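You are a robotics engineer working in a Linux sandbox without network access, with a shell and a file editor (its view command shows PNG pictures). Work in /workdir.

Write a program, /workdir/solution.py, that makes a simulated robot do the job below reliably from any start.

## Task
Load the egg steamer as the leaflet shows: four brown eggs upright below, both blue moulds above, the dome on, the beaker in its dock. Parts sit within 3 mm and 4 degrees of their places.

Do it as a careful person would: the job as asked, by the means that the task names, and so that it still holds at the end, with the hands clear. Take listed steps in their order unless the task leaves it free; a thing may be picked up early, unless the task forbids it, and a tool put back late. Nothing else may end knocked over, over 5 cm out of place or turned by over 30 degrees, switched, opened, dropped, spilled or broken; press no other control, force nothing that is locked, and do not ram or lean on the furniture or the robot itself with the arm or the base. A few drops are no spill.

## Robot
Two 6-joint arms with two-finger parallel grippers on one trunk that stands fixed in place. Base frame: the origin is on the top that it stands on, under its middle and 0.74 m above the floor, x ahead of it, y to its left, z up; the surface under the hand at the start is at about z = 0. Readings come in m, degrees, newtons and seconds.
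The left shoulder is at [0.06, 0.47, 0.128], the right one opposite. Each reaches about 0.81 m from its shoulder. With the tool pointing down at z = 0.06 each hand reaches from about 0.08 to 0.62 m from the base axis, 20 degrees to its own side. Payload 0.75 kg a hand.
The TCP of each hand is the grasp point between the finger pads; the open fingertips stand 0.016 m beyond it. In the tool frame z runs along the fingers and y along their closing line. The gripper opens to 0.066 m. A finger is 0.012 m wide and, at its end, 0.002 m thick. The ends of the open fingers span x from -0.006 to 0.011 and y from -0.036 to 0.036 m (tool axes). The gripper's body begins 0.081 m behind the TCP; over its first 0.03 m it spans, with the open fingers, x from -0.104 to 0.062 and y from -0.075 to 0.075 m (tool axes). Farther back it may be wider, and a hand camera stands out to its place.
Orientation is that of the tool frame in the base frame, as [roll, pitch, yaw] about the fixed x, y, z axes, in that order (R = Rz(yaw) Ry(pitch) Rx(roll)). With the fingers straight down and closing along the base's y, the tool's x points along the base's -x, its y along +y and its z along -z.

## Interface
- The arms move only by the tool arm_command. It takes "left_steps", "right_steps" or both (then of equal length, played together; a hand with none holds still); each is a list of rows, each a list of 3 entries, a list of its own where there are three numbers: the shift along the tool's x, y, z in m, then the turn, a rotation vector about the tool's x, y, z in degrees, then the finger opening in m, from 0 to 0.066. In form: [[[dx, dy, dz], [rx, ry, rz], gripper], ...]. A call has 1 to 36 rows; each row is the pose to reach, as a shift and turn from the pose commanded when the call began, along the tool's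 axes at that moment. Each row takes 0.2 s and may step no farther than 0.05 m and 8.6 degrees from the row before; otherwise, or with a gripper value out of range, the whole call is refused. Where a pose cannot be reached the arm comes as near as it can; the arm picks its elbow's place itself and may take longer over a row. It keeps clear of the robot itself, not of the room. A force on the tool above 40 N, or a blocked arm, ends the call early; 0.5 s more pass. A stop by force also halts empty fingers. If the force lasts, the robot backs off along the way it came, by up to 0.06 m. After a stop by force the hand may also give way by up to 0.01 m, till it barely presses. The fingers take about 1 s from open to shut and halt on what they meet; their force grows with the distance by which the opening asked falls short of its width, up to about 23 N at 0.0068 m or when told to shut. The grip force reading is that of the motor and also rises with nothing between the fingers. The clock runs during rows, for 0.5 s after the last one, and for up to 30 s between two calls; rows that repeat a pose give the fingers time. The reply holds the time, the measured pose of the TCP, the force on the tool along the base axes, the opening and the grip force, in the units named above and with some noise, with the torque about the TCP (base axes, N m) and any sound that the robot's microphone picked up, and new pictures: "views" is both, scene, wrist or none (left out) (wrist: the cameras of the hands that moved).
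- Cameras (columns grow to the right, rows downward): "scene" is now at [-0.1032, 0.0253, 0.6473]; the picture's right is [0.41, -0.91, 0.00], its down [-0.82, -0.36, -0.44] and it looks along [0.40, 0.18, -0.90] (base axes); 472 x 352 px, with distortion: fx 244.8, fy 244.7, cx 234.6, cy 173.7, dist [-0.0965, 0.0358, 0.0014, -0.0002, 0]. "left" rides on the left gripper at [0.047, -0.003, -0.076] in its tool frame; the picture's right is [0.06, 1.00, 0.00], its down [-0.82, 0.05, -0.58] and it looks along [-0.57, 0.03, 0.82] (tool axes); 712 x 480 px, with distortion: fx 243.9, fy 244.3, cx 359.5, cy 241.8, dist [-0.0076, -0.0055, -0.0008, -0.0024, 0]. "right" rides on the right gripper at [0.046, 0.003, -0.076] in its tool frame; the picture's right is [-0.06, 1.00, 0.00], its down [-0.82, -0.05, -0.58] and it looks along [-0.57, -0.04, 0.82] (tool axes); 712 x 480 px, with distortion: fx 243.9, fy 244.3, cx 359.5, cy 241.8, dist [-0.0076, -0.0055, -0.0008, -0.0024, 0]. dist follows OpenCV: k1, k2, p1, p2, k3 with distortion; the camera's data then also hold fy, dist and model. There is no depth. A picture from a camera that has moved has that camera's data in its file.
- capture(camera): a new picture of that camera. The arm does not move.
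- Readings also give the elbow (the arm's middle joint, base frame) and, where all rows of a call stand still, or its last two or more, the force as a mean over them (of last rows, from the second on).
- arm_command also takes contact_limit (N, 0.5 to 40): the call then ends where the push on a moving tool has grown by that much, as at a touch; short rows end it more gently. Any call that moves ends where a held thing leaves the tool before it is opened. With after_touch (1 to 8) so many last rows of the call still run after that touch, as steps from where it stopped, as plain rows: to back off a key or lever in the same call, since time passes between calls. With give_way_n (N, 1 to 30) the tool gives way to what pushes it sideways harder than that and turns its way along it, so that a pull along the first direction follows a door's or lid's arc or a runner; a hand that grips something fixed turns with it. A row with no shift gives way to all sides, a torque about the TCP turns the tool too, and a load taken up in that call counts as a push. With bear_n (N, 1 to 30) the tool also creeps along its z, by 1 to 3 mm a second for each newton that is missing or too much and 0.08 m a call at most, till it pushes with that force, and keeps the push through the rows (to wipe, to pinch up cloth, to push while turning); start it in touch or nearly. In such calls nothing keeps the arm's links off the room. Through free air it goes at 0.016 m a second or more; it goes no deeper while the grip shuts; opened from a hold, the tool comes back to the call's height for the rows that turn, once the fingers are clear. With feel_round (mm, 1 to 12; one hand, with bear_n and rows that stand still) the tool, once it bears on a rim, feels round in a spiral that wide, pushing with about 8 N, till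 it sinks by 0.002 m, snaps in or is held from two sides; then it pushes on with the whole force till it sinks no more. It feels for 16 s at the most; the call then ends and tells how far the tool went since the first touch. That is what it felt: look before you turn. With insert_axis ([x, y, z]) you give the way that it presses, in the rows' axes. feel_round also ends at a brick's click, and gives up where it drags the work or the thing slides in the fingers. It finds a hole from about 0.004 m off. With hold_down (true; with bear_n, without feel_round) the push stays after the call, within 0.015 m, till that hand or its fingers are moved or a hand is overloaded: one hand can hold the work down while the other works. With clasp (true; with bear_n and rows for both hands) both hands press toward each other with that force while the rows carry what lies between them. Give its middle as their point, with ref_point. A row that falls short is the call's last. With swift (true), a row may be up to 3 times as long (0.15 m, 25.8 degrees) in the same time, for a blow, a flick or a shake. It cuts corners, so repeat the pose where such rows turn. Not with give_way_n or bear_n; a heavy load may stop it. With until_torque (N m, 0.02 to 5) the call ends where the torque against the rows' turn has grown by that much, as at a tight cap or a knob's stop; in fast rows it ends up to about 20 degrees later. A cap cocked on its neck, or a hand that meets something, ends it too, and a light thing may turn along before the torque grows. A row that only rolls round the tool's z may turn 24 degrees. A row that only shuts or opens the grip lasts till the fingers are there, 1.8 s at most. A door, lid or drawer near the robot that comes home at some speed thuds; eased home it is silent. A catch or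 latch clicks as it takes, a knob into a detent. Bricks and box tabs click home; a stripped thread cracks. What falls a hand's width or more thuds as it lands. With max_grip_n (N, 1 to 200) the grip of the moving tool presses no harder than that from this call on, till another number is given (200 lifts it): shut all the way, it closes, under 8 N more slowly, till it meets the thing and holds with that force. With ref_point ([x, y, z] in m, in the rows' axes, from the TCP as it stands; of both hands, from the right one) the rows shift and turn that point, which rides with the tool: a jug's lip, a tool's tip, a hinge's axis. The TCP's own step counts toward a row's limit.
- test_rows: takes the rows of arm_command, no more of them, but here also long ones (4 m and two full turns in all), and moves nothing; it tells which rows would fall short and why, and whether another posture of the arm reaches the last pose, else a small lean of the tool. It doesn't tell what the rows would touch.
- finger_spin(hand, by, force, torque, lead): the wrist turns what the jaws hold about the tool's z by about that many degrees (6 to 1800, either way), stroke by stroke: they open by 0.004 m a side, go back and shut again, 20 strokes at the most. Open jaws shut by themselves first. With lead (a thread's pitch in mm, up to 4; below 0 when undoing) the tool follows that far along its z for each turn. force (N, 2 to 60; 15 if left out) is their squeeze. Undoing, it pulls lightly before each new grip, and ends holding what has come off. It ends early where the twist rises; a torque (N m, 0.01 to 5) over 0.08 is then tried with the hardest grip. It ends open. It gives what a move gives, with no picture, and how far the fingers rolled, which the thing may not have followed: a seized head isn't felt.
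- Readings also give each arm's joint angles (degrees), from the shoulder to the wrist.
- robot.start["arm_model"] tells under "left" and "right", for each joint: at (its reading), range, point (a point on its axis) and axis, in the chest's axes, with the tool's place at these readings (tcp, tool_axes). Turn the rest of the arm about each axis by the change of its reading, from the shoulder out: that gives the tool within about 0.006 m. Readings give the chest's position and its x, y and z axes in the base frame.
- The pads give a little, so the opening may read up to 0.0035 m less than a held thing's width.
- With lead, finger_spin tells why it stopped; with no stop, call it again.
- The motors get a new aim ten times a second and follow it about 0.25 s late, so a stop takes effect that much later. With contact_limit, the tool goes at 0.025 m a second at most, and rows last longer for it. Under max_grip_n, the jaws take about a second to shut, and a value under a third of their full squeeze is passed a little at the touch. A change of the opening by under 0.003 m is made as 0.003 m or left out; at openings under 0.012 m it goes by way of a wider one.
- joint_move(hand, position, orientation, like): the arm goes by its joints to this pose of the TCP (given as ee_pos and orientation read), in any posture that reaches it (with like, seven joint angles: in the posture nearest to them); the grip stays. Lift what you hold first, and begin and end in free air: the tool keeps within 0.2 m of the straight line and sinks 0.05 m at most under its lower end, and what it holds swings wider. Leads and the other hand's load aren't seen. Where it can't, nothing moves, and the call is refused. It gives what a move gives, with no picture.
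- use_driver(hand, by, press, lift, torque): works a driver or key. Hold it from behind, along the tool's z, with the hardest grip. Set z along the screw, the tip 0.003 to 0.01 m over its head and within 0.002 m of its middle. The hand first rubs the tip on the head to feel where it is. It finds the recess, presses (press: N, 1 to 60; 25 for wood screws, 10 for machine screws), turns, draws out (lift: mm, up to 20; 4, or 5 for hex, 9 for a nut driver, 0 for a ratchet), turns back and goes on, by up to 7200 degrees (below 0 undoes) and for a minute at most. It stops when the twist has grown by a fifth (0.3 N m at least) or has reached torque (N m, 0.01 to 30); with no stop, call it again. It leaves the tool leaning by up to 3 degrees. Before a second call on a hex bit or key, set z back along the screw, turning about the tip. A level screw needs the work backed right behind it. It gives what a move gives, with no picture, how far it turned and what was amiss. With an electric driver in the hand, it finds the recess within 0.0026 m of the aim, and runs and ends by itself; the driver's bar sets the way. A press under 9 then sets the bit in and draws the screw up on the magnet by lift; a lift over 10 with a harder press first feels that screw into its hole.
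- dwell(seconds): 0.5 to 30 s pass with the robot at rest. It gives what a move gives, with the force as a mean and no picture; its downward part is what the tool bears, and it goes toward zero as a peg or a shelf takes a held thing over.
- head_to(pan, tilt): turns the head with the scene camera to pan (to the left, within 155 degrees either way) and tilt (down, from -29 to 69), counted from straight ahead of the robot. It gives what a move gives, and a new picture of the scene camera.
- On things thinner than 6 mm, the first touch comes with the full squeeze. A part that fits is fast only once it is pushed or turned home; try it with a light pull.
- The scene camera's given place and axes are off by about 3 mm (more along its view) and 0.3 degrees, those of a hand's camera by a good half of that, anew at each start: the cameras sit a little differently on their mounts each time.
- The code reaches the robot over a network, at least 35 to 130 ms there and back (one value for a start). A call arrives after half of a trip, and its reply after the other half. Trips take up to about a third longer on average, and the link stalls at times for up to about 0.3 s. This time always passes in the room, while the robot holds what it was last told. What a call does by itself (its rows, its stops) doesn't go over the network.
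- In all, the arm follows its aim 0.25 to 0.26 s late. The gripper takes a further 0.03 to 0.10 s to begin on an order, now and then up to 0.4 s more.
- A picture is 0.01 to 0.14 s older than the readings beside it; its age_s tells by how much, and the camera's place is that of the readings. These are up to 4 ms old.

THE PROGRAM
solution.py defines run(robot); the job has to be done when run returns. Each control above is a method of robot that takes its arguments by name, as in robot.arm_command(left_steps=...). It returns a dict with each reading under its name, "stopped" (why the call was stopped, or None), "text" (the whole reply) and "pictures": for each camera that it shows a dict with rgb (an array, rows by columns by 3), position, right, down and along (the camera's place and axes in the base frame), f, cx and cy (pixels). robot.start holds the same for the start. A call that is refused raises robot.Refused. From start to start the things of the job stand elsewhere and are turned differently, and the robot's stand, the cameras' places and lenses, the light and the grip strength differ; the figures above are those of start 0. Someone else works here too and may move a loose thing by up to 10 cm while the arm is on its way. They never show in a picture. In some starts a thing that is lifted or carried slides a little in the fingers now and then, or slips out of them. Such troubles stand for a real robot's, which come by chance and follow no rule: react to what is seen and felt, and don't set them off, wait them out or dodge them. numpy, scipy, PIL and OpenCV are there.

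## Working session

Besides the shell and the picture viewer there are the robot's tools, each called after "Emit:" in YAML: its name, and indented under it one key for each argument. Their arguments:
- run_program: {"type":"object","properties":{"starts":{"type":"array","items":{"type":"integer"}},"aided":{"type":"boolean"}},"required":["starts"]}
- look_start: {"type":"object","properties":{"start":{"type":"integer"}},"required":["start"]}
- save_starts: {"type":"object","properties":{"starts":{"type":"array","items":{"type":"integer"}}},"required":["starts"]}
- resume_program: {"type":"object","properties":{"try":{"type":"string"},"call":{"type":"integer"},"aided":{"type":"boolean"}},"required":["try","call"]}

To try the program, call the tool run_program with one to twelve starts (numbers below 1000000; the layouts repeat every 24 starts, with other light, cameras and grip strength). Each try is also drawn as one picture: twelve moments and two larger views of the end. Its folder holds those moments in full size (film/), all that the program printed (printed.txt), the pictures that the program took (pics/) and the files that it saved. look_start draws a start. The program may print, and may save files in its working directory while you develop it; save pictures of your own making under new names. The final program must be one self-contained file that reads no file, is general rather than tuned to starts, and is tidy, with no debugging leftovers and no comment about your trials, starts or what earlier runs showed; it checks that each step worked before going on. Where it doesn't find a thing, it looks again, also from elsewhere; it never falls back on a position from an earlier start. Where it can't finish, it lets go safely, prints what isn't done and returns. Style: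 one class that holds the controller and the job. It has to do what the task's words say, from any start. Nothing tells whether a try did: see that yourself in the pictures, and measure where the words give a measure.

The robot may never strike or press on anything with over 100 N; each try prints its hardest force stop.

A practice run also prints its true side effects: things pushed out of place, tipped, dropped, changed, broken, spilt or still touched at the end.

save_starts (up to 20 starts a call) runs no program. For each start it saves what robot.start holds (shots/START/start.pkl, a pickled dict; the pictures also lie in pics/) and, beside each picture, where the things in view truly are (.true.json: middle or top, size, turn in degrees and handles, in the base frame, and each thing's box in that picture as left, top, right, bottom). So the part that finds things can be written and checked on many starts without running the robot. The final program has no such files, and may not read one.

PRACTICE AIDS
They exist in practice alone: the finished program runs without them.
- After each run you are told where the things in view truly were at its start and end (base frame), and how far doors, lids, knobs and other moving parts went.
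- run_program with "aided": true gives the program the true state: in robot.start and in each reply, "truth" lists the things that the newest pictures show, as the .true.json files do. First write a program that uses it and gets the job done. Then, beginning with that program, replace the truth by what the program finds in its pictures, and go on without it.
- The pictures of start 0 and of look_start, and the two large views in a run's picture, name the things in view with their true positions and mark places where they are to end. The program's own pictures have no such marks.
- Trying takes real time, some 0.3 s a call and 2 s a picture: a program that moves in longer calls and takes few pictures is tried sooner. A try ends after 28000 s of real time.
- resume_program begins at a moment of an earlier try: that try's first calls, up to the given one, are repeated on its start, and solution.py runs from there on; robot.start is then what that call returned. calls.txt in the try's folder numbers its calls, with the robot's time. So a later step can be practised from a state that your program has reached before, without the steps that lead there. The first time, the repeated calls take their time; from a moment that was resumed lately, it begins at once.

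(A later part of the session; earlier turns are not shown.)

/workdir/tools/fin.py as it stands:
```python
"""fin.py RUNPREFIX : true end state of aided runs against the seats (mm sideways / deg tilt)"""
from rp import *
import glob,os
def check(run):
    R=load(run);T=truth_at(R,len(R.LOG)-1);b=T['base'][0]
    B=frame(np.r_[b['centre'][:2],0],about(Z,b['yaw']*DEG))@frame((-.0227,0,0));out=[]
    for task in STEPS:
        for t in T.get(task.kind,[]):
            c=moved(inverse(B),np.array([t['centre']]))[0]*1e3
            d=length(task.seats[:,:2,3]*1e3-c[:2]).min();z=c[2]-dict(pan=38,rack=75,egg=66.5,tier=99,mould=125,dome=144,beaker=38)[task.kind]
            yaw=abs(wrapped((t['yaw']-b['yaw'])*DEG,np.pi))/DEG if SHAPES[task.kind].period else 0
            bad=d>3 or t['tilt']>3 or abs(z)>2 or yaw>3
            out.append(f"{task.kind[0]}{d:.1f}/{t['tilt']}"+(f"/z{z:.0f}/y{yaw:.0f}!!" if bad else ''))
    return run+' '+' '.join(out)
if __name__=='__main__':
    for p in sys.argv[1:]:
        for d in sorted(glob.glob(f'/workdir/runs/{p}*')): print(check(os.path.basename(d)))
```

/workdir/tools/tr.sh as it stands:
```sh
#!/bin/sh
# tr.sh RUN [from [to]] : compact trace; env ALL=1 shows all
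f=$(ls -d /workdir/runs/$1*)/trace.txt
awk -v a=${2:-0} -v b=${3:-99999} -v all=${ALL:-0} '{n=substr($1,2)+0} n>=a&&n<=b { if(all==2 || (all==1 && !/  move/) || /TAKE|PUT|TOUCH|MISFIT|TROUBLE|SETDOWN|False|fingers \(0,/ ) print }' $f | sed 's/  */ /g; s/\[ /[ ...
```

Emit:
run_program:
  starts: [82,100,101,102,103,104,105,106,107,108,109,110]
  aided: true

```text
start 82: the program ran to its end; ended at 295 s after 189 calls; force stops 0; side effects: es egg d broken; picture: runs/047_start82/film.png
truly, at the start (base frame, m): egg steamer base middle [0.368, 0.238, 0.031], turned -96.0 degrees; water pan middle [0.265, 0.435, 0.01], turned -90.0 degrees; egg rack middle [0.42, 0.44, 0.025], turned -90.0 degrees; brown egg middle [0.221, 0.262, 0.028], turned -22.0 degrees; brown egg middle [0.115, 0.207, 0.028], turned 154.0 degrees; brown egg middle [0.231, 0.011, 0.031], turned -90.0 degrees; brown egg middle [0.299, 0.011, 0.031], turned -90.0 degrees; upper tier middle [0.415, 0.024, 0.045], turned -98.0 degrees; blue egg bite mould middle [0.135, 0.126, 0.015], turned 63.0 degrees; blue egg bite mould middle [0.112, -0.021, 0.015], turned -37.0 degrees; steamer dome middle [0.299, 0.615, 0.034], turned 43.0 degrees; water beaker middle [0.16, 0.382, 0.03], turned 92.0 degrees; waffle iron base middle [0.382, -0.49, 0.045], turned -90.0 degrees; leaflet middle [0.619, -0.46, 0.133], turned -90.0 degrees; upper waffle plate middle [0.44, -0.305, 0.023], turned -90.0 degrees; clamp knob middle [0.21, -0.4, 0.011], turned -90.0 degrees
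truly, at the end (base frame, m): egg steamer base middle [0.368, 0.238, 0.031], turned -96.0 degrees; water pan middle [0.371, 0.26, 0.038], turned -96.0 degrees; egg rack middle [0.371, 0.261, 0.075], turned -96.0 degrees; brown egg middle [0.345, 0.297, 0.067], turned 9.0 degrees; brown egg middle [0.398, 0.224, 0.066], turned -163.0 degrees; brown egg middle [0.405, 0.291, 0.066], turned -51.0 degrees; brown egg middle [-8.5, 2.6, -60.742], turned 17.0 degrees; upper tier middle [0.415, 0.024, 0.045], turned -98.0 degrees; blue egg bite mould middle [0.135, 0.128, 0.015], turned 68.0 degrees; blue egg bite mould middle [0.112, -0.021, 0.015], turned -37.0 degrees; steamer dome middle [0.299, 0.615, 0.034], turned 43.0 degrees; water beaker middle [0.16, 0.382, 0.03], turned 92.0 degrees; clamp knob middle [0.21, -0.4, 0.011], turned -90.0 degrees; waffle iron base middle [0.382, -0.49, 0.045], turned -90.0 degrees; pin cap middle [0.205, -0.34, 0.009], turned -90.0 degrees; drip tray middle [0.267, -0.64, 0.01], turned -90.0 degrees
Trouble: the left arm was stopped: stopped in row 9 (left hand): the held thing left the tool; the commanded pose is now the measured one
Trouble: the left arm was stopped: stopped in row 8 (left hand): the held thing left the tool; the commanded pose is now the measured one
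A part fell and broke.
Not done: egg, tier, mould, dome, beaker.
cpu 53.632731307 calls 190 pictures 78

start 100: the program ran to its end; ended at 468 s after 295 calls; force stops 0; side effects: none; picture: runs/047_start100/film.png
truly, at the start (base frame, m): egg steamer base middle [0.371, 0.125, 0.031], turned -89.0 degrees; water pan middle [0.11, 0.278, 0.01], turned 151.0 degrees; egg rack middle [0.418, 0.312, 0.025], turned -179.0 degrees; brown egg middle [0.116, 0.151, 0.028], turned -32.0 degrees; brown egg middle [0.122, 0.06, 0.028], turned -37.0 degrees; brown egg middle [0.249, 0.264, 0.028], turned 13.0 degrees; brown egg middle [0.309, -0.091, 0.031], turned -86.0 degrees; upper tier middle [0.43, -0.07, 0.045], turned -90.0 degrees; blue egg bite mould middle [0.247, 0.347, 0.015], turned 84.0 degrees; blue egg bite mould middle [0.198, 0.121, 0.015], turned -69.0 degrees; steamer dome middle [0.279, 0.513, 0.034], turned -99.0 degrees; water beaker middle [0.143, -0.103, 0.03], turned 2.0 degrees; wooden egg holder middle [0.273, -0.059, 0.01], turned -86.0 degrees; waffle iron top middle [0.344, -0.24, 0.012], turned -90.0 degrees; leaflet middle [0.606, 0.183, 0.133], turned -90.0 degrees; lower waffle plate middle [0.305, -0.405, 0.006], turned -90.0 degrees
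truly, at the end (base frame, m): egg steamer base middle [0.371, 0.125, 0.031], turned -89.0 degrees; egg rack middle [0.371, 0.149, 0.075], turned 90.0 degrees; brown egg middle [0.401, 0.115, 0.066], turned 0.0 degrees; brown egg middle [0.341, 0.183, 0.067], turned 13.0 degrees; brown egg middle [0.341, 0.115, 0.066], turned -23.0 degrees; upper tier middle [0.372, 0.148, 0.099], turned -89.0 degrees; blue egg bite mould middle [0.373, 0.113, 0.125], turned 60.0 degrees; blue egg bite mould middle [0.372, 0.185, 0.125], turned -51.0 degrees; steamer dome middle [0.373, 0.147, 0.144], turned -90.0 degrees; water beaker middle [0.373, 0.045, 0.038], turned 2.0 degrees; clamp knob middle [0.21, -0.5, 0.011], turned -90.0 degrees; pin cap middle [0.205, -0.44, 0.009], turned -90.0 degrees; lower waffle plate middle [0.305, -0.405, 0.006], turned -90.0 degrees; lamp cap middle [0.205, -0.38, 0.008], turned -90.0 degrees; waffle iron base middle [0.382, -0.59, 0.045], turned -90.0 degrees; upper waffle plate middle [0.44, -0.405, 0.023], turned -90.0 degrees
The steamer is loaded.
cpu 63.539625706 calls 296 pictures 118

start 101: the program ran to its end; ended at 437 s after 282 calls; force stops 0; side effects: none; picture: runs/047_start101/film.png
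truly, at the start (base frame, m): egg steamer base middle [0.349, 0.238, 0.031], turned -88.0 degrees; water pan middle [0.254, 0.446, 0.01], turned 72.0 degrees; egg rack middle [0.419, 0.447, 0.025], turned -90.0 degrees; brown egg middle [0.223, 0.183, 0.028], turned -158.0 degrees; brown egg middle [0.149, -0.049, 0.028], turned -29.0 degrees; brown egg middle [0.231, 0.011, 0.031], turned -90.0 degrees; brown egg middle [0.299, 0.011, 0.031], turned -90.0 degrees; upper tier middle [0.546, 0.046, 0.045], turned -84.0 degrees; blue egg bite mould middle [0.103, 0.261, 0.015], turned 178.0 degrees; blue egg bite mould middle [0.213, 0.264, 0.015], turned -14.0 degrees; steamer dome middle [0.295, 0.61, 0.034], turned 4.0 degrees; water beaker middle [0.151, 0.072, 0.03], turned 164.0 degrees; waffle iron base middle [0.382, -0.49, 0.045], turned -90.0 degrees; leaflet middle [0.619, -0.46, 0.133], turned -90.0 degrees; upper waffle plate middle [0.44, -0.305, 0.023], turned -90.0 degrees; lower waffle plate middle [0.305, -0.305, 0.006], turned -90.0 degrees
truly, at the end (base frame, m): egg steamer base middle [0.349, 0.238, 0.031], turned -88.0 degrees; water pan middle [0.348, 0.262, 0.038], turned 92.0 degrees; egg rack middle [0.348, 0.26, 0.075], turned -88.0 degrees; brown egg middle [0.379, 0.227, 0.067], turned -161.0 degrees; brown egg middle [0.317, 0.293, 0.066], turned 5.0 degrees; brown egg middle [0.319, 0.225, 0.067], turned -7.0 degrees; upper tier middle [0.348, 0.26, 0.099], turned -88.0 degrees; blue egg bite mould middle [0.35, 0.224, 0.125], turned -157.0 degrees; blue egg bite mould middle [0.347, 0.296, 0.125], turned -33.0 degrees; steamer dome middle [0.349, 0.259, 0.144], turned -88.0 degrees; water beaker middle [0.352, 0.158, 0.038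], turned 158.0 degrees; clamp knob middle [0.21, -0.4, 0.011], turned -90.0 degrees; waffle iron base middle [0.382, -0.49, 0.045], turned -90.0 degrees; pin cap middle [0.205, -0.34, 0.009], turned -90.0 degrees; drip tray middle [0.267, -0.64, 0.01], turned -90.0 degrees; lower waffle plate middle [0.305, -0.305, 0.006], turned -90.0 degrees
The steamer is loaded.
cpu 60.364931427 calls 283 pictures 111

start 102: the program ran to its end; ended at 152 s after 89 calls; force stops 0; side effects: es egg c broken; picture: runs/047_start102/film.png
truly, at the start (base frame, m): egg steamer base middle [0.355, 0.152, 0.031], turned -90.0 degrees; water pan middle [0.192, 0.33, 0.01], turned -84.0 degrees; egg rack middle [0.404, 0.348, 0.025], turned -87.0 degrees; brown egg middle [0.046, -0.098, 0.028], turned 109.0 degrees; brown egg middle [0.286, -0.007, 0.031], turned -94.0 degrees; brown egg middle [0.118, -0.018, 0.028], turned 14.0 degrees; brown egg middle [0.281, -0.075, 0.031], turned -94.0 degrees; upper tier middle [0.433, -0.087, 0.045], turned -92.0 degrees; blue egg bite mould middle [0.138, 0.182, 0.015], turned 46.0 degrees; blue egg bite mould middle [0.221, 0.152, 0.015], turned -162.0 degrees; steamer dome middle [0.35, 0.506, 0.034], turned 89.0 degrees; water beaker middle [0.238, 0.073, 0.03], turned 81.0 degrees; wooden egg holder middle [0.25, -0.038, 0.01], turned -94.0 degrees; waffle iron top middle [0.344, -0.24, 0.012], turned -90.0 degrees; leaflet middle [0.616, 0.145, 0.133], turned -91.0 degrees; lower waffle plate middle [0.305, -0.405, 0.006], turned -90.0 degrees
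truly, at the end (base frame, m): egg steamer base middle [0.355, 0.152, 0.031], turned -90.0 degrees; water pan middle [0.357, 0.175, 0.038], turned -90.0 degrees; egg rack middle [0.357, 0.174, 0.075], turned -91.0 degrees; brown egg middle [0.046, -0.098, 0.028], turned 109.0 degrees; brown egg middle [0.286, -0.007, 0.031], turned -94.0 degrees; brown egg middle [-8.5, 1.5, -60.742], turned 31.0 degrees; brown egg middle [0.281, -0.075, 0.031], turned -94.0 degrees; upper tier middle [0.433, -0.087, 0.045], turned -92.0 degrees; blue egg bite mould middle [0.138, 0.182, 0.015], turned 46.0 degrees; blue egg bite mould middle [0.221, 0.152, 0.015], turned -162.0 degrees; steamer dome middle [0.35, 0.506, 0.034], turned 89.0 degrees; water beaker middle [0.238, 0.073, 0.03], turned 81.0 degrees; clamp knob middle [0.21, -0.5, 0.011], turned -90.0 degrees; pin cap middle [0.205, -0.44, 0.009], turned -90.0 degrees; lower waffle plate middle [0.305, -0.405, 0.006], turned -90.0 degrees; lamp cap middle [0.205, -0.38, 0.008], turned -90.0 degrees
Trouble: the fingers shut to 0.0000 m on the pan
Trouble: the rack isn't where it was
Trouble: the left arm was stopped: stopped in row 12 (left hand): the held thing left the tool; the commanded pose is now the measured one
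A part fell and broke.
Not done: egg, tier, mould, dome, beaker.
cpu 36.327008256 calls 90 pictures 35

start 103: the program ran to its end; ended at 416 s after 285 calls; force stops 0; side effects: none; picture: runs/047_start103/film.png
truly, at the start (base frame, m): egg steamer base middle [0.335, 0.249, 0.031], turned -93.0 degrees; water pan middle [0.265, 0.435, 0.01], turned -90.0 degrees; egg rack middle [0.415, 0.448, 0.025], turned -89.0 degrees; brown egg middle [0.246, 0.062, 0.031], turned -85.0 degrees; brown egg middle [0.314, 0.069, 0.031], turned -85.0 degrees; brown egg middle [0.252, -0.006, 0.031], turned -85.0 degrees; brown egg middle [0.057, 0.111, 0.028], turned 175.0 degrees; upper tier middle [0.43, 0.03, 0.045], turned -90.0 degrees; blue egg bite mould middle [0.204, 0.319, 0.015], turned 125.0 degrees; blue egg bite mould middle [0.189, 0.167, 0.015], turned -2.0 degrees; steamer dome middle [0.31, 0.609, 0.034], turned -9.0 degrees; water beaker middle [0.129, 0.238, 0.03], turned -91.0 degrees; waffle iron base middle [0.382, -0.49, 0.045], turned -90.0 degrees; leaflet middle [0.619, -0.46, 0.133], turned -90.0 degrees; upper waffle plate middle [0.44, -0.305, 0.023], turned -90.0 degrees; lower waffle plate middle [0.305, -0.305, 0.006], turned -90.0 degrees
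truly, at the end (base frame, m): egg steamer base middle [0.335, 0.249, 0.031], turned -93.0 degrees; egg rack middle [0.336, 0.272, 0.075], turned -93.0 degrees; brown egg middle [0.304, 0.239, 0.066], turned -3.0 degrees; brown egg middle [0.364, 0.236, 0.066], turned -48.0 degrees; brown egg middle [0.308, 0.307, 0.066], turned -139.0 degrees; upper tier middle [0.336, 0.271, 0.099], turned -93.0 degrees; blue egg bite mould middle [0.338, 0.307, 0.125], turned 114.0 degrees; blue egg bite mould middle [0.334, 0.234, 0.125], turned 3.0 degrees; steamer dome middle [0.337, 0.27, 0.144], turned -93.0 degrees; water beaker middle [0.331, 0.169, 0.038], turned -101.0 degrees; clamp knob middle [0.21, -0.4, 0.011], turned -90.0 degrees; waffle iron base middle [0.382, -0.49, 0.045], turned -90.0 degrees; pin cap middle [0.205, -0.34, 0.009], turned -90.0 degrees; drip tray middle [0.267, -0.64, 0.01], turned -90.0 degrees; lower waffle plate middle [0.305, -0.305, 0.006], turned -90.0 degrees; lamp cap middle [0.205, -0.28, 0.008], turned -90.0 degrees
The steamer is loaded.
cpu 62.140529392 calls 286 pictures 112

start 104: the program ran to its end; ended at 431 s after 289 calls; force stops 0; side effects: none; picture: runs/047_start104/film.png
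truly, at the start (base frame, m): egg steamer base middle [0.349, 0.232, 0.031], turned -93.0 degrees; water pan middle [0.223, 0.439, 0.01], turned 93.0 degrees; egg rack middle [0.42, 0.44, 0.025], turned -90.0 degrees; brown egg middle [0.228, 0.19, 0.028], turned 94.0 degrees; brown egg middle [0.299, 0.079, 0.031], turned -90.0 degrees; brown egg middle [0.06, 0.123, 0.028], turned 8.0 degrees; brown egg middle [0.138, 0.064, 0.028], turned -22.0 degrees; upper tier middle [0.431, 0.029, 0.045], turned -89.0 degrees; blue egg bite mould middle [0.199, 0.267, 0.015], turned 5.0 degrees; blue egg bite mould middle [0.143, -0.03, 0.015], turned -171.0 degrees; steamer dome middle [0.357, 0.616, 0.034], turned 143.0 degrees; water beaker middle [0.123, 0.184, 0.03], turned -59.0 degrees; waffle iron base middle [0.382, -0.49, 0.045], turned -90.0 degrees; leaflet middle [0.619, -0.46, 0.133], turned -90.0 degrees; upper waffle plate middle [0.44, -0.305, 0.023], turned -90.0 degrees; lower waffle plate middle [0.305, -0.305, 0.006], turned -90.0 degrees
truly, at the end (base frame, m): egg steamer base middle [0.349, 0.232, 0.031], turned -93.0 degrees; water pan middle [0.352, 0.253, 0.038], turned 87.0 degrees; egg rack middle [0.35, 0.254, 0.075], turned -94.0 degrees; brown egg middle [0.318, 0.222, 0.067], turned -16.0 degrees; brown egg middle [0.322, 0.29, 0.067], turned 49.0 degrees; brown egg middle [0.377, 0.218, 0.066], turned 18.0 degrees; upper tier middle [0.351, 0.254, 0.099], turned -93.0 degrees; blue egg bite mould middle [0.354, 0.289, 0.125], turned 11.0 degrees; blue egg bite mould middle [0.35, 0.218, 0.125], turned -150.0 degrees; steamer dome middle [0.352, 0.253, 0.144], turned 87.0 degrees; water beaker middle [0.345, 0.151, 0.038], turned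 -70.0 degrees; clamp knob middle [0.21, -0.4, 0.011], turned -90.0 degrees; waffle iron base middle [0.382, -0.49, 0.045], turned -90.0 degrees; pin cap middle [0.205, -0.34, 0.009], turned -90.0 degrees; lower waffle plate middle [0.305, -0.305, 0.006], turned -90.0 degrees; drip tray middle [0.267, -0.64, 0.01], turned -90.0 degrees
The steamer is loaded.
cpu 62.625217498000005 calls 290 pictures 112

start 105: the program ran to its end; ended at 625 s after 391 calls; force stops 0; side effects: none; picture: runs/047_start105/film.png
truly, at the start (base frame, m): egg steamer base middle [0.389, 0.19, 0.031], turned -84.0 degrees; water pan middle [0.264, 0.383, 0.01], turned -92.0 degrees; egg rack middle [0.422, 0.414, 0.025], turned -94.0 degrees; brown egg middle [0.129, 0.123, 0.028], turned 7.0 degrees; brown egg middle [0.079, 0.056, 0.028], turned -110.0 degrees; brown egg middle [0.223, -0.044, 0.031], turned -80.0 degrees; brown egg middle [0.14, -0.122, 0.028], turned 5.0 degrees; upper tier middle [0.415, -0.011, 0.045], turned -88.0 degrees; blue egg bite mould middle [0.105, 0.261, 0.015], turned -93.0 degrees; blue egg bite mould middle [0.233, 0.24, 0.015], turned -130.0 degrees; steamer dome middle [0.249, 0.55, 0.034], turned 154.0 degrees; water beaker middle [0.245, 0.112, 0.03], turned 52.0 degrees; waffle iron base middle [0.382, -0.54, 0.045], turned -90.0 degrees; upper waffle plate middle [0.44, -0.355, 0.023], turned -90.0 degrees; lower waffle plate middle [0.305, -0.355, 0.006], turned -90.0 degrees; leaflet middle [0.619, -0.51, 0.133], turned -90.0 degrees
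truly, at the end (base frame, m): egg steamer base middle [0.389, 0.19, 0.031], turned -84.0 degrees; water pan middle [0.387, 0.214, 0.038], turned -84.0 degrees; egg rack middle [0.387, 0.212, 0.075], turned -84.0 degrees; brown egg middle [0.353, 0.243, 0.067], turned 42.0 degrees; brown egg middle [0.42, 0.182, 0.066], turned -151.0 degrees; brown egg middle [0.361, 0.175, 0.067], turned 15.0 degrees; upper tier middle [0.387, 0.213, 0.099], turned -84.0 degrees; blue egg bite mould middle [0.39, 0.176, 0.125], turned -66.0 degrees; blue egg bite mould middle [0.382, 0.249, 0.125], turned -119.0 degrees; steamer dome middle [0.387, 0.212, 0.144], turned 96.0 degrees; water beaker middle [0.397, 0.11, 0.038], turned 3.0 degrees; clamp knob middle [0.21, -0.45, 0.011], turned -90.0 degrees; pin cap middle [0.205, -0.39, 0.009], turned -90.0 degrees; waffle iron base middle [0.382, -0.54, 0.045], turned -90.0 degrees; lower waffle plate middle [0.305, -0.355, 0.006], turned -90.0 degrees; lamp cap middle [0.205, -0.33, 0.008], turned -90.0 degrees
Trouble: the left arm was stopped: stopped in row 5 (left hand): the held thing left the tool; the commanded pose is now the measured one
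Trouble: the egg doesn't sit well
Trouble: the egg doesn't sit well
Trouble: the dome isn't where it was
The steamer is loaded.
cpu 90.596515383 calls 392 pictures 157

start 106: the program ran to its end; ended at 431 s after 281 calls; force stops 0; side effects: none; picture: runs/047_start106/film.png
truly, at the start (base frame, m): egg steamer base middle [0.368, 0.238, 0.031], turned -96.0 degrees; water pan middle [0.265, 0.435, 0.01], turned -90.0 degrees; egg rack middle [0.42, 0.44, 0.025], turned -90.0 degrees; brown egg middle [0.221, 0.262, 0.028], turned -22.0 degrees; brown egg middle [0.115, 0.207, 0.028], turned 154.0 degrees; brown egg middle [0.231, 0.011, 0.031], turned -90.0 degrees; brown egg middle [0.299, 0.011, 0.031], turned -90.0 degrees; upper tier middle [0.415, 0.024, 0.045], turned -98.0 degrees; blue egg bite mould middle [0.135, 0.126, 0.015], turned 63.0 degrees; blue egg bite mould middle [0.112, -0.021, 0.015], turned -37.0 degrees; steamer dome middle [0.299, 0.615, 0.034], turned 43.0 degrees; water beaker middle [0.16, 0.382, 0.03], turned 92.0 degrees; waffle iron base middle [0.382, -0.49, 0.045], turned -90.0 degrees; leaflet middle [0.619, -0.46, 0.133], turned -90.0 degrees; upper waffle plate middle [0.44, -0.305, 0.023], turned -90.0 degrees; lower waffle plate middle [0.305, -0.305, 0.006], turned -90.0 degrees
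truly, at the end (base frame, m): egg steamer base middle [0.368, 0.237, 0.031], turned -96.0 degrees; egg rack middle [0.37, 0.26, 0.075], turned -96.0 degrees; brown egg middle [0.344, 0.297, 0.067], turned 8.0 degrees; brown egg middle [0.397, 0.223, 0.066], turned -165.0 degrees; brown egg middle [0.337, 0.229, 0.066], turned -54.0 degrees; upper tier middle [0.371, 0.26, 0.099], turned -96.0 degrees; blue egg bite mould middle [0.368, 0.225, 0.125], turned 80.0 degrees; blue egg bite mould middle [0.374, 0.296, 0.125], turned -57.0 degrees; steamer dome middle [0.371, 0.26, 0.144], turned -96.0 degrees; water beaker middle [0.361, 0.158, 0.038], turned 63.0 degrees; clamp knob middle [0.21, -0.4, 0.011], turned -90.0 degrees; waffle iron base middle [0.382, -0.49, 0.045], turned -90.0 degrees; pin cap middle [0.205, -0.34, 0.009], turned -90.0 degrees; drip tray middle [0.267, -0.64, 0.01], turned -90.0 degrees; lower waffle plate middle [0.305, -0.305, 0.006], turned -90.0 degrees; lamp cap middle [0.205, -0.28, 0.008], turned -90.0 degrees
The steamer is loaded.
cpu 62.421953617999996 calls 282 pictures 111

start 107: the program ran to its end; ended at 452 s after 314 calls; force stops 0; side effects: none; picture: runs/047_start107/film.png
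truly, at the start (base frame, m): egg steamer base middle [0.391, 0.229, 0.031], turned -86.0 degrees; water pan middle [0.272, 0.435, 0.01], turned -93.0 degrees; egg rack middle [0.42, 0.44, 0.025], turned -90.0 degrees; brown egg middle [0.243, 0.252, 0.028], turned 115.0 degrees; brown egg middle [0.116, 0.073, 0.028], turned 52.0 degrees; brown egg middle [0.243, -0.01, 0.031], turned -87.0 degrees; brown egg middle [0.203, -0.104, 0.028], turned 5.0 degrees; upper tier middle [0.43, 0.03, 0.045], turned -90.0 degrees; blue egg bite mould middle [0.124, 0.356, 0.015], turned 118.0 degrees; blue egg bite mould middle [0.138, 0.253, 0.015], turned -44.0 degrees; steamer dome middle [0.335, 0.616, 0.034], turned -146.0 degrees; water beaker middle [0.223, 0.174, 0.03], turned -23.0 degrees; waffle iron base middle [0.382, -0.49, 0.045], turned -90.0 degrees; leaflet middle [0.619, -0.46, 0.133], turned -90.0 degrees; upper waffle plate middle [0.44, -0.305, 0.023], turned -90.0 degrees; lower waffle plate middle [0.305, -0.305, 0.006], turned -90.0 degrees
truly, at the end (base frame, m): egg steamer base middle [0.391, 0.229, 0.031], turned -86.0 degrees; water pan middle [0.388, 0.251, 0.038], turned -86.0 degrees; egg rack middle [0.39, 0.252, 0.075], turned -87.0 degrees; brown egg middle [0.358, 0.284, 0.067], turned 134.0 degrees; brown egg middle [0.422, 0.22, 0.067], turned 107.0 degrees; brown egg middle [0.362, 0.216, 0.067], turned 75.0 degrees; upper tier middle [0.388, 0.252, 0.099], turned -86.0 degrees; blue egg bite mould middle [0.386, 0.288, 0.125], turned 116.0 degrees; blue egg bite mould middle [0.391, 0.215, 0.125], turned -24.0 degrees; steamer dome middle [0.387, 0.252, 0.144], turned 94.0 degrees; water beaker middle [0.396, 0.149, 0.038],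 turned -40.0 degrees; clamp knob middle [0.21, -0.4, 0.011], turned -90.0 degrees; waffle iron base middle [0.382, -0.49, 0.045], turned -90.0 degrees; pin cap middle [0.205, -0.34, 0.009], turned -90.0 degrees; drip tray middle [0.267, -0.64, 0.01], turned -90.0 degrees; lower waffle plate middle [0.305, -0.305, 0.006], turned -90.0 degrees
Trouble: the left arm was stopped: stopped in row 4 (left hand): the held thing left the tool; the commanded pose is now the measured one
Trouble: the mould doesn't sit well
The steamer is loaded.
cpu 67.50822999200001 calls 315 pictures 121

start 108: the program ran to its end; ended at 446 s after 301 calls; force stops 0; side effects: none; picture: runs/047_start108/film.png
truly, at the start (base frame, m): egg steamer base middle [0.386, 0.129, 0.031], turned -85.0 degrees; water pan middle [0.27, 0.346, 0.01], turned 76.0 degrees; egg rack middle [0.42, 0.34, 0.025], turned -90.0 degrees; brown egg middle [0.165, 0.004, 0.028], turned -9.0 degrees; brown egg middle [0.062, -0.088, 0.028], turned -62.0 degrees; brown egg middle [0.165, 0.212, 0.028], turned 49.0 degrees; brown egg middle [0.305, -0.116, 0.031], turned -89.0 degrees; upper tier middle [0.432, -0.072, 0.045], turned -89.0 degrees; blue egg bite mould middle [0.167, 0.127, 0.015], turned -10.0 degrees; blue egg bite mould middle [0.068, 0.243, 0.015], turned 102.0 degrees; steamer dome middle [0.399, 0.523, 0.034], turned 4.0 degrees; water beaker middle [0.257, 0.213, 0.03], turned 24.0 degrees; wooden egg holder middle [0.27, -0.083, 0.01], turned -89.0 degrees; waffle iron top middle [0.344, -0.24, 0.012], turned -90.0 degrees; leaflet middle [0.614, 0.189, 0.133], turned -91.0 degrees; lamp cap middle [0.205, -0.38, 0.008], turned -90.0 degrees
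truly, at the end (base frame, m): egg steamer base middle [0.386, 0.129, 0.031], turned -85.0 degrees; egg rack middle [0.384, 0.151, 0.075], turned -85.0 degrees; brown egg middle [0.351, 0.182, 0.066], turned 75.0 degrees; brown egg middle [0.357, 0.114, 0.067], turned -24.0 degrees; upper tier middle [0.383, 0.153, 0.099], turned -85.0 degrees; blue egg bite mould middle [0.38, 0.189, 0.125], turned 10.0 degrees; blue egg bite mould middle [0.386, 0.117, 0.125], turned 145.0 degrees; steamer dome middle [0.383, 0.153, 0.144], turned -86.0 degrees; water beaker middle [0.394, 0.049, 0.038], turned 25.0 degrees; clamp knob middle [0.21, -0.5, 0.011], turned -90.0 degrees; pin cap middle [0.205, -0.44, 0.009], turned -90.0 degrees; lower waffle plate middle [0.305, -0.405, 0.006], turned -90.0 degrees; lamp cap middle [0.205, -0.38, 0.008], turned -90.0 degrees; waffle iron base middle [0.382, -0.59, 0.045], turned -90.0 degrees; upper waffle plate middle [0.44, -0.405, 0.023], turned -90.0 degrees; waffle iron top middle [0.344, -0.24, 0.012], turned -90.0 degrees
The steamer is loaded.
cpu 64.374023011 calls 302 pictures 113

start 109: the program ran to its end; ended at 449 s after 298 calls; force stops 0; side effects: none; picture: runs/047_start109/film.png
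truly, at the start (base frame, m): egg steamer base middle [0.384, 0.135, 0.031], turned -90.0 degrees; water pan middle [0.28, 0.34, 0.01], turned -91.0 degrees; egg rack middle [0.427, 0.327, 0.025], turned -92.0 degrees; brown egg middle [0.16, 0.138, 0.028], turned 56.0 degrees; brown egg middle [0.091, 0.13, 0.028], turned 174.0 degrees; brown egg middle [0.154, 0.215, 0.028], turned -139.0 degrees; brown egg middle [0.138, -0.091, 0.028], turned 19.0 degrees; upper tier middle [0.416, -0.072, 0.045], turned -99.0 degrees; blue egg bite mould middle [0.229, 0.212, 0.015], turned -89.0 degrees; blue egg bite mould middle [0.24, 0.118, 0.015], turned -92.0 degrees; steamer dome middle [0.383, 0.517, 0.034], turned -44.0 degrees; water beaker middle [0.237, 0.052, 0.03], turned -109.0 degrees; wooden egg holder middle [0.265, -0.055, 0.01], turned -90.0 degrees; leaflet middle [0.613, 0.166, 0.133], turned -88.0 degrees; waffle iron top middle [0.344, -0.24, 0.012], turned -90.0 degrees; lamp cap middle [0.205, -0.38, 0.008], turned -90.0 degrees
truly, at the end (base frame, m): egg steamer base middle [0.384, 0.135, 0.031], turned -90.0 degrees; egg rack middle [0.384, 0.158, 0.075], turned -91.0 degrees; brown egg middle [0.355, 0.192, 0.067], turned 55.0 degrees; brown egg middle [0.354, 0.124, 0.066], turned 89.0 degrees; upper tier middle [0.384, 0.158, 0.099], turned -90.0 degrees; blue egg bite mould middle [0.383, 0.194, 0.125], turned -79.0 degrees; blue egg bite mould middle [0.383, 0.123, 0.125], turned -101.0 degrees; steamer dome middle [0.384, 0.157, 0.144], turned -91.0 degrees; water beaker middle [0.384, 0.056, 0.038], turned -98.0 degrees; clamp knob middle [0.21, -0.5, 0.011], turned -90.0 degrees; pin cap middle [0.205, -0.44, 0.009], turned -90.0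 degrees; lamp cap middle [0.205, -0.38, 0.008], turned -90.0 degrees; lower waffle plate middle [0.305, -0.405, 0.006], turned -90.0 degrees; waffle iron base middle [0.382, -0.59, 0.045], turned -90.0 degrees; upper waffle plate middle [0.44, -0.405, 0.023], turned -90.0 degrees; waffle iron top middle [0.344, -0.24, 0.012], turned -90.0 degrees
The steamer is loaded.
cpu 63.64536939400001 calls 299 pictures 118

start 110: the program ran to its end; ended at 429 s after 280 calls; force stops 0; side effects: none; picture: runs/047_start110/film.png
truly, at the start (base frame, m): egg steamer base middle [0.379, 0.23, 0.031], turned -93.0 degrees; water pan middle [0.259, 0.434, 0.01], turned -103.0 degrees; egg rack middle [0.416, 0.444, 0.025], turned -88.0 degrees; brown egg middle [0.128, 0.307, 0.028], turned -29.0 degrees; brown egg middle [0.165, 0.126, 0.028], turned 6.0 degrees; brown egg middle [0.259, 0.252, 0.028], turned 95.0 degrees; brown egg middle [0.079, 0.106, 0.028], turned 23.0 degrees; upper tier middle [0.409, 0.03, 0.045], turned -92.0 degrees; blue egg bite mould middle [0.23, 0.315, 0.015], turned -90.0 degrees; blue egg bite mould middle [0.194, -0.1, 0.015], turned 8.0 degrees; steamer dome middle [0.295, 0.623, 0.034], turned 89.0 degrees; water beaker middle [0.235, 0.163, 0.03], turned -97.0 degrees; waffle iron base middle [0.382, -0.49, 0.045], turned -90.0 degrees; leaflet middle [0.619, -0.46, 0.133], turned -90.0 degrees; upper waffle plate middle [0.44, -0.305, 0.023], turned -90.0 degrees; lower waffle plate middle [0.305, -0.305, 0.006], turned -90.0 degrees
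truly, at the end (base frame, m): egg steamer base middle [0.379, 0.23, 0.031], turned -93.0 degrees; water pan middle [0.38, 0.252, 0.038], turned -92.0 degrees; egg rack middle [0.38, 0.252, 0.075], turned -93.0 degrees; brown egg middle [0.352, 0.288, 0.066], turned -3.0 degrees; brown egg middle [0.348, 0.22, 0.067], turned 117.0 degrees; brown egg middle [0.408, 0.217, 0.067], turned 77.0 degrees; upper tier middle [0.38, 0.252, 0.099], turned -93.0 degrees; blue egg bite mould middle [0.378, 0.217, 0.125], turned -110.0 degrees; blue egg bite mould middle [0.381, 0.288, 0.125], turned 31.0 degrees; steamer dome middle [0.38, 0.252, 0.144], turned 87.0 degrees; water beaker middle [0.375, 0.149, 0.038], turned -126.0 degrees; clamp knob middle [0.21, -0.4, 0.011], turned -90.0 degrees; waffle iron base middle [0.382, -0.49, 0.045], turned -90.0 degrees; pin cap middle [0.205, -0.34, 0.009], turned -90.0 degrees; drip tray middle [0.267, -0.64, 0.01], turned -90.0 degrees; lower waffle plate middle [0.305, -0.305, 0.006], turned -90.0 degrees
The steamer is loaded.
cpu 62.607912802 calls 281 pictures 110
```

```bash
cd /workdir; python tools/fin.py 047; for r in 047_start82 047_start102; do echo == $r; tools/tr.sh $r | tail -22; done; cat tools/rp.py
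```

```text
047_start100 p1.9/0 r1.4/0 e1.3/1 e2.1/0 e1.8/0 e0.8/0 t1.4/0 m2.4/0 m2.2/0 d2.5/0 b1.1/0
047_start101 p1.3/0 r0.7/0 e0.6/1 e0.8/1 e0.7/0 e0.8/1 t0.7/0 m0.7/0 m0.9/0 d1.9/0 b0.9/0
047_start102 p2.0/0 r2.1/0 e367.2/0/z-38/y0!! e152.8/0/z-36/y0!! e261.6/2/z-8/y0!! e220.1/0/z-36/y0!! t273.1/0/z-54/y2!! m218.9/0/z-110/y0!! m134.7/0/z-110/y0!! d331.3/0/z-110/y1!! b117.0/0/z-8/y0!!
047_start103 p0.7/0 r0.4/0 e0.2/1 e0.4/0 e0.1/0 e0.5/0 t0.7/0 m1.7/0 m0.6/0 d1.9/0 b0.8/0
047_start104 p2.5/0 r0.7/0 e0.5/1 e1.8/3 e1.1/0 e0.2/0 t1.1/0 m2.5/0 m1.8/0 d2.5/0 b0.3/0
047_start105 p1.5/0 r0.7/0 e0.3/2 e0.9/0 e0.1/0 e0.5/0 t0.6/0 m1.1/0 m0.9/0 d0.7/0 b0.6/0
047_start106 p0.8/0 r0.6/0 e0.5/3 e0.8/0 e0.1/0 e0.5/0 t0.8/0 m1.9/0 m0.6/0 d0.8/0 b2.1/0
047_start107 p1.6/0 r0.7/0 e1.0/2 e0.4/1 e0.3/1 e0.7/1 t1.5/0 m1.2/0 m1.0/0 d2.4/0 b1.0/0
047_start108 p0.6/0 r0.6/0 e0.9/1 e1.1/0 e0.9/1 e0.4/1 t1.7/0 m1.8/0 m1.7/0 d1.7/0 b1.1/0
047_start109 p0.3/0 r0.3/0 e1.0/0 e0.7/2 e1.2/0 e0.3/0 t0.3/0 m1.6/0 m1.0/0 d0.7/0 b1.9/0
047_start110 p0.7/0 r0.7/0 e0.2/0 e0.5/0 e0.4/1 e0.1/1 t0.7/0 m0.4/0 m1.2/0 d0.7/0 b0.3/0
047_start82 p0.9/0 r0.8/0 e1.0/1 e1.3/0 e278.8/1/z-8/y0!! e1.4/0 t240.7/0/z-54/y2!! m251.0/0/z-110/y0!! m353.9/0/z-110/y0!! d361.5/0/z-110/y41!! b300.3/0/z-8/y0!!
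== 047_start82
[105 t164] TOUCH 1.0
[106 t164] MISFIT egg* [0.8 0. 0.3 0.] [0.6 -0.5 -0.1 0.2 -0.2] | true [345. 297. 67.] tilt 0 est-true [-4.8 2.4 -0.9]
[112 t174] MISFIT egg [0.5 0.4 1.4 0.] [-0.8 -0.7 0.4 -0.4 1.3] | true [345. 297. 67.] tilt 1 est-true [-5. 2.5 -0.6]
[117 t182] TAKE left egg [227.1 11.7 3.] joints [-70. 31.8 79.7 -0. 68.5 -26.1] lean 0
[124 t189] fingers (0, 13) gap 0.0421 10.5
[126 t190] PUT left egg 2 0.0 0 effort 0.54 joints [-27.6 11.2 105.4 0.4 63.9 -22.7]
[134 t206] TOUCH 0.2
[135 t206] MISFIT egg* [0.8 0.4 0.3 0.] [0.7 -0.4 -1.1 0.3 -0.1] | true [405. 291. 66.] tilt 0 est-true [-4.7 2.9 -1.5]
[141 t216] MISFIT egg [0.6 0.3 1.1 0.] [-0.1 0. -0.7 1.1 -0.1] | true [405. 291. 66.] tilt 0 est-true [-5.1 2.7 -1.1]
[146 t223] TAKE left egg [295.1 12. 3.] joints [-62.8 37.1 70.2 0. 72.7 -32.4] lean 0
[154 t232] fingers (0, 13) gap 0.0418 11.1
[156 t233] PUT left egg 1 0.0 0 effort 0.54 joints [-41.4 7.8 110. 0.8 63. -43.1]
[157 t237] TROUBLE the left arm was stopped: stopped in row 9 (left hand): the held thing left the tool; the commanded pose is now the measured one
[161 t247] STANCE TAKE egg 0 -> 56 90 | true [298. 85. 35.] tilt 55 est-true [-4.1 0.7 -1.]
[163 t251] TAKE left egg [293.4 62.7 19.1] joints [-52.8 18.5 103.3 -16.7 48.4 44.3] lean 17
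[168 t257] fingers (0, 13) gap 0.0418 11.4
[170 t258] SETDOWN left egg 51
[174 t269] TOUCH 0.6
[181 t278] TAKE left egg [119.3 50.1 -0.] joints [-82. 21. 98.5 0. 60.5 -7.6] lean 0
[184 t282] fingers (0, 13) gap 0.0418 10.8
[186 t284] PUT left egg 1 0.0 0 effort 0.91 joints [-40.4 7.1 111.4 -1.3 60.9 -41.6]
[187 t288] TROUBLE the left arm was stopped: stopped in row 8 (left hand): the held thing left the tool; the commanded pose is now the measured one
== 047_start102
[23 t56] TROUBLE the fingers shut to 0.0000 m on the pan
[30 t66] TAKE left pan [188.8 330.9 -0.] joints [-35.9 -9.4 143.1 -0. 46.2 47.3] lean 0
[33 t69] fingers (0, 200) gap 0.0021 32.9
[35 t70] PUT left pan 0 0.015 0 effort 2.05 joints [-40.1 23.8 87.7 0.4 68.3 49.8]
[43 t84] TOUCH 0.8
[44 t84] MISFIT pan* [1.3 0.1 0.2 0.8] [0.2 -1.3 -0.2 -0.2 -0.1] | true [357. 175. 50.] tilt 1 est-true [-2.1 2.3 0.1]
[48 t89] MISFIT pan [2. 0.1 0.2 0.8] [0.3 2. -0.3 0.2 0.] | true [357. 175. 38.] tilt 0 est-true [-2.2 1.2 -0.5]
[51 t94] VOTE rack -88 -> -88 [65. 9.] False
[51 t94] see l rack False n170 m0.12 s2 n137 m0.88 s18 [12.8 26.7 2.3 -0. -0.1 -0.1] | true [432. 337. 25.] tilt 0 est-true [-31. 12.6 0.]
[51 t94] TROUBLE the rack isn't where it was
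[54 t98] VOTE rack 93 -> 93 [77. -9.] False
[56 t99] TAKE left rack [428.2 337.9 0.] joints [-19.8 14.9 106.3 0. 58.9 7.8] lean 0
[60 t104] fingers (0, 200) gap 0.0146 33.6
[62 t105] PUT left rack 0 0.0 0 effort 0.01 joints [-45. 15. 95.3 0.1 69.7 -14.3]
[64 t108] VOTE base -91 -> -91 [648. -111. 595. -80.] False
[71 t122] TOUCH 1.6
[72 t122] MISFIT rack* [1. 0.1 0.2 0.2] [-0.4 -0.9 -0.3 0.1 -0.1] | true [357. 174. 75.] tilt 0 est-true [-2.2 1.1 0.1]
[76 t127] MISFIT rack [0.8 0.2 0.4 0.] [0.5 0.5 -0.5 0.2 0.3] | true [357. 174. 75.] tilt 0 est-true [-2.7 0.9 -0.2]
[81 t134] TAKE left egg [117.3 -17.5 -0.] joints [-83.3 32.6 78.8 0. 68.5 8.8] lean 0
[84 t139] fingers (0, 13) gap 0.0419 11.2
[86 t140] PUT left egg 3 0.0 0 effort 0.53 joints [-44.6 9. 108.6 -0.2 62.4 -0.8]
[87 t145] TROUBLE the left arm was stopped: stopped in row 12 (left hand): the held thing left the tool; the commanded pose is now the measured one
"""replay helper: job, view at a call of an aided run, things at true poses"""
from ev import *
class Bot:
    Refused=Exception
    def __init__(s,R):
        s.start=dict(R.LOG[0][2]); s.start['pictures']={c:{**p,'rgb':cv2.imread(f'{R.d}/pics/000_{c}.png')[:,:,::-1].copy()} for c,p in s.start['pictures'].items()}
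    def capture(s,camera): return s.reply
def truth_at(R,call):
    T={}
    for n,kw,r in R.LOG[:call+1]:
        ts=[t for t in r.get('truth') or [] if t['name'] in KIND]
        for t in ts:
            k=KIND[t['name']];L=T.setdefault(k,[]);c=np.array(t['centre'])
            d=[length(np.array(o['centre'])-c) if not any(o is u for u in ts) else 9 for o in L]
            if len(L)<SOUGHT[k][0] and (not d or min(d)>.02): L.append(t)
            elif min(d)<9: L[int(np.argmin(d))]=t
    return T
def state(R,call,calibrated=True):
    bot=Bot(R);j=SteamerLoader(bot)
    for n,kw,r in R.LOG[1:call+1]: j.note(r)
    ev=[e for e in R.EV if e['ev']=='fit' and e['call']<=call]
    if calibrated and ev: j.errors=ev[-1]['errors'].copy(); j.doubt[:42,:42]*=0.02
    n,kw,r=R.LOG[call];cam,p=next(iter(r['pictures'].items()))
    bot.reply={'pictures':{cam:{**p,'rgb':cv2.imread(R.pic[call])[:,:,::-1].copy()}}}
    v=j.look({'left':j.arms[0],'right':j.arms[1],'scene':None}[cam])
    for k,L in truth_at(R,call).items():
        for th,t in zip([x for x in j.things if x.kind==k],L):
            j.assume(th,true_things([t])[0][1],spread(1,1));th.true=t;th.fresh=False
    return j,v
```

```bash
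cd /workdir; ls tools
```

```text
b_base.py
b_egg.py
b_egg2.py
b_pan.py
b_rest.py
ba.py
band.py
cal.py
col.py
dv.py
ed.py
eggs.py
ev.py
fin.py
g1.py
g2.py
g3.py
geo.py
jl.py
m2.py
mock.py
mont.py
ms.py
rel.py
rp.py
s1.py
s2.py
s3.py
s4.py
st.py
t1.py
t2.py
t3.py
t4.py
t_egg.py
t_find.py
t_lock.py
t_wall.py
tab.py
tr.sh
tt.py
zf.py
zm.py
```

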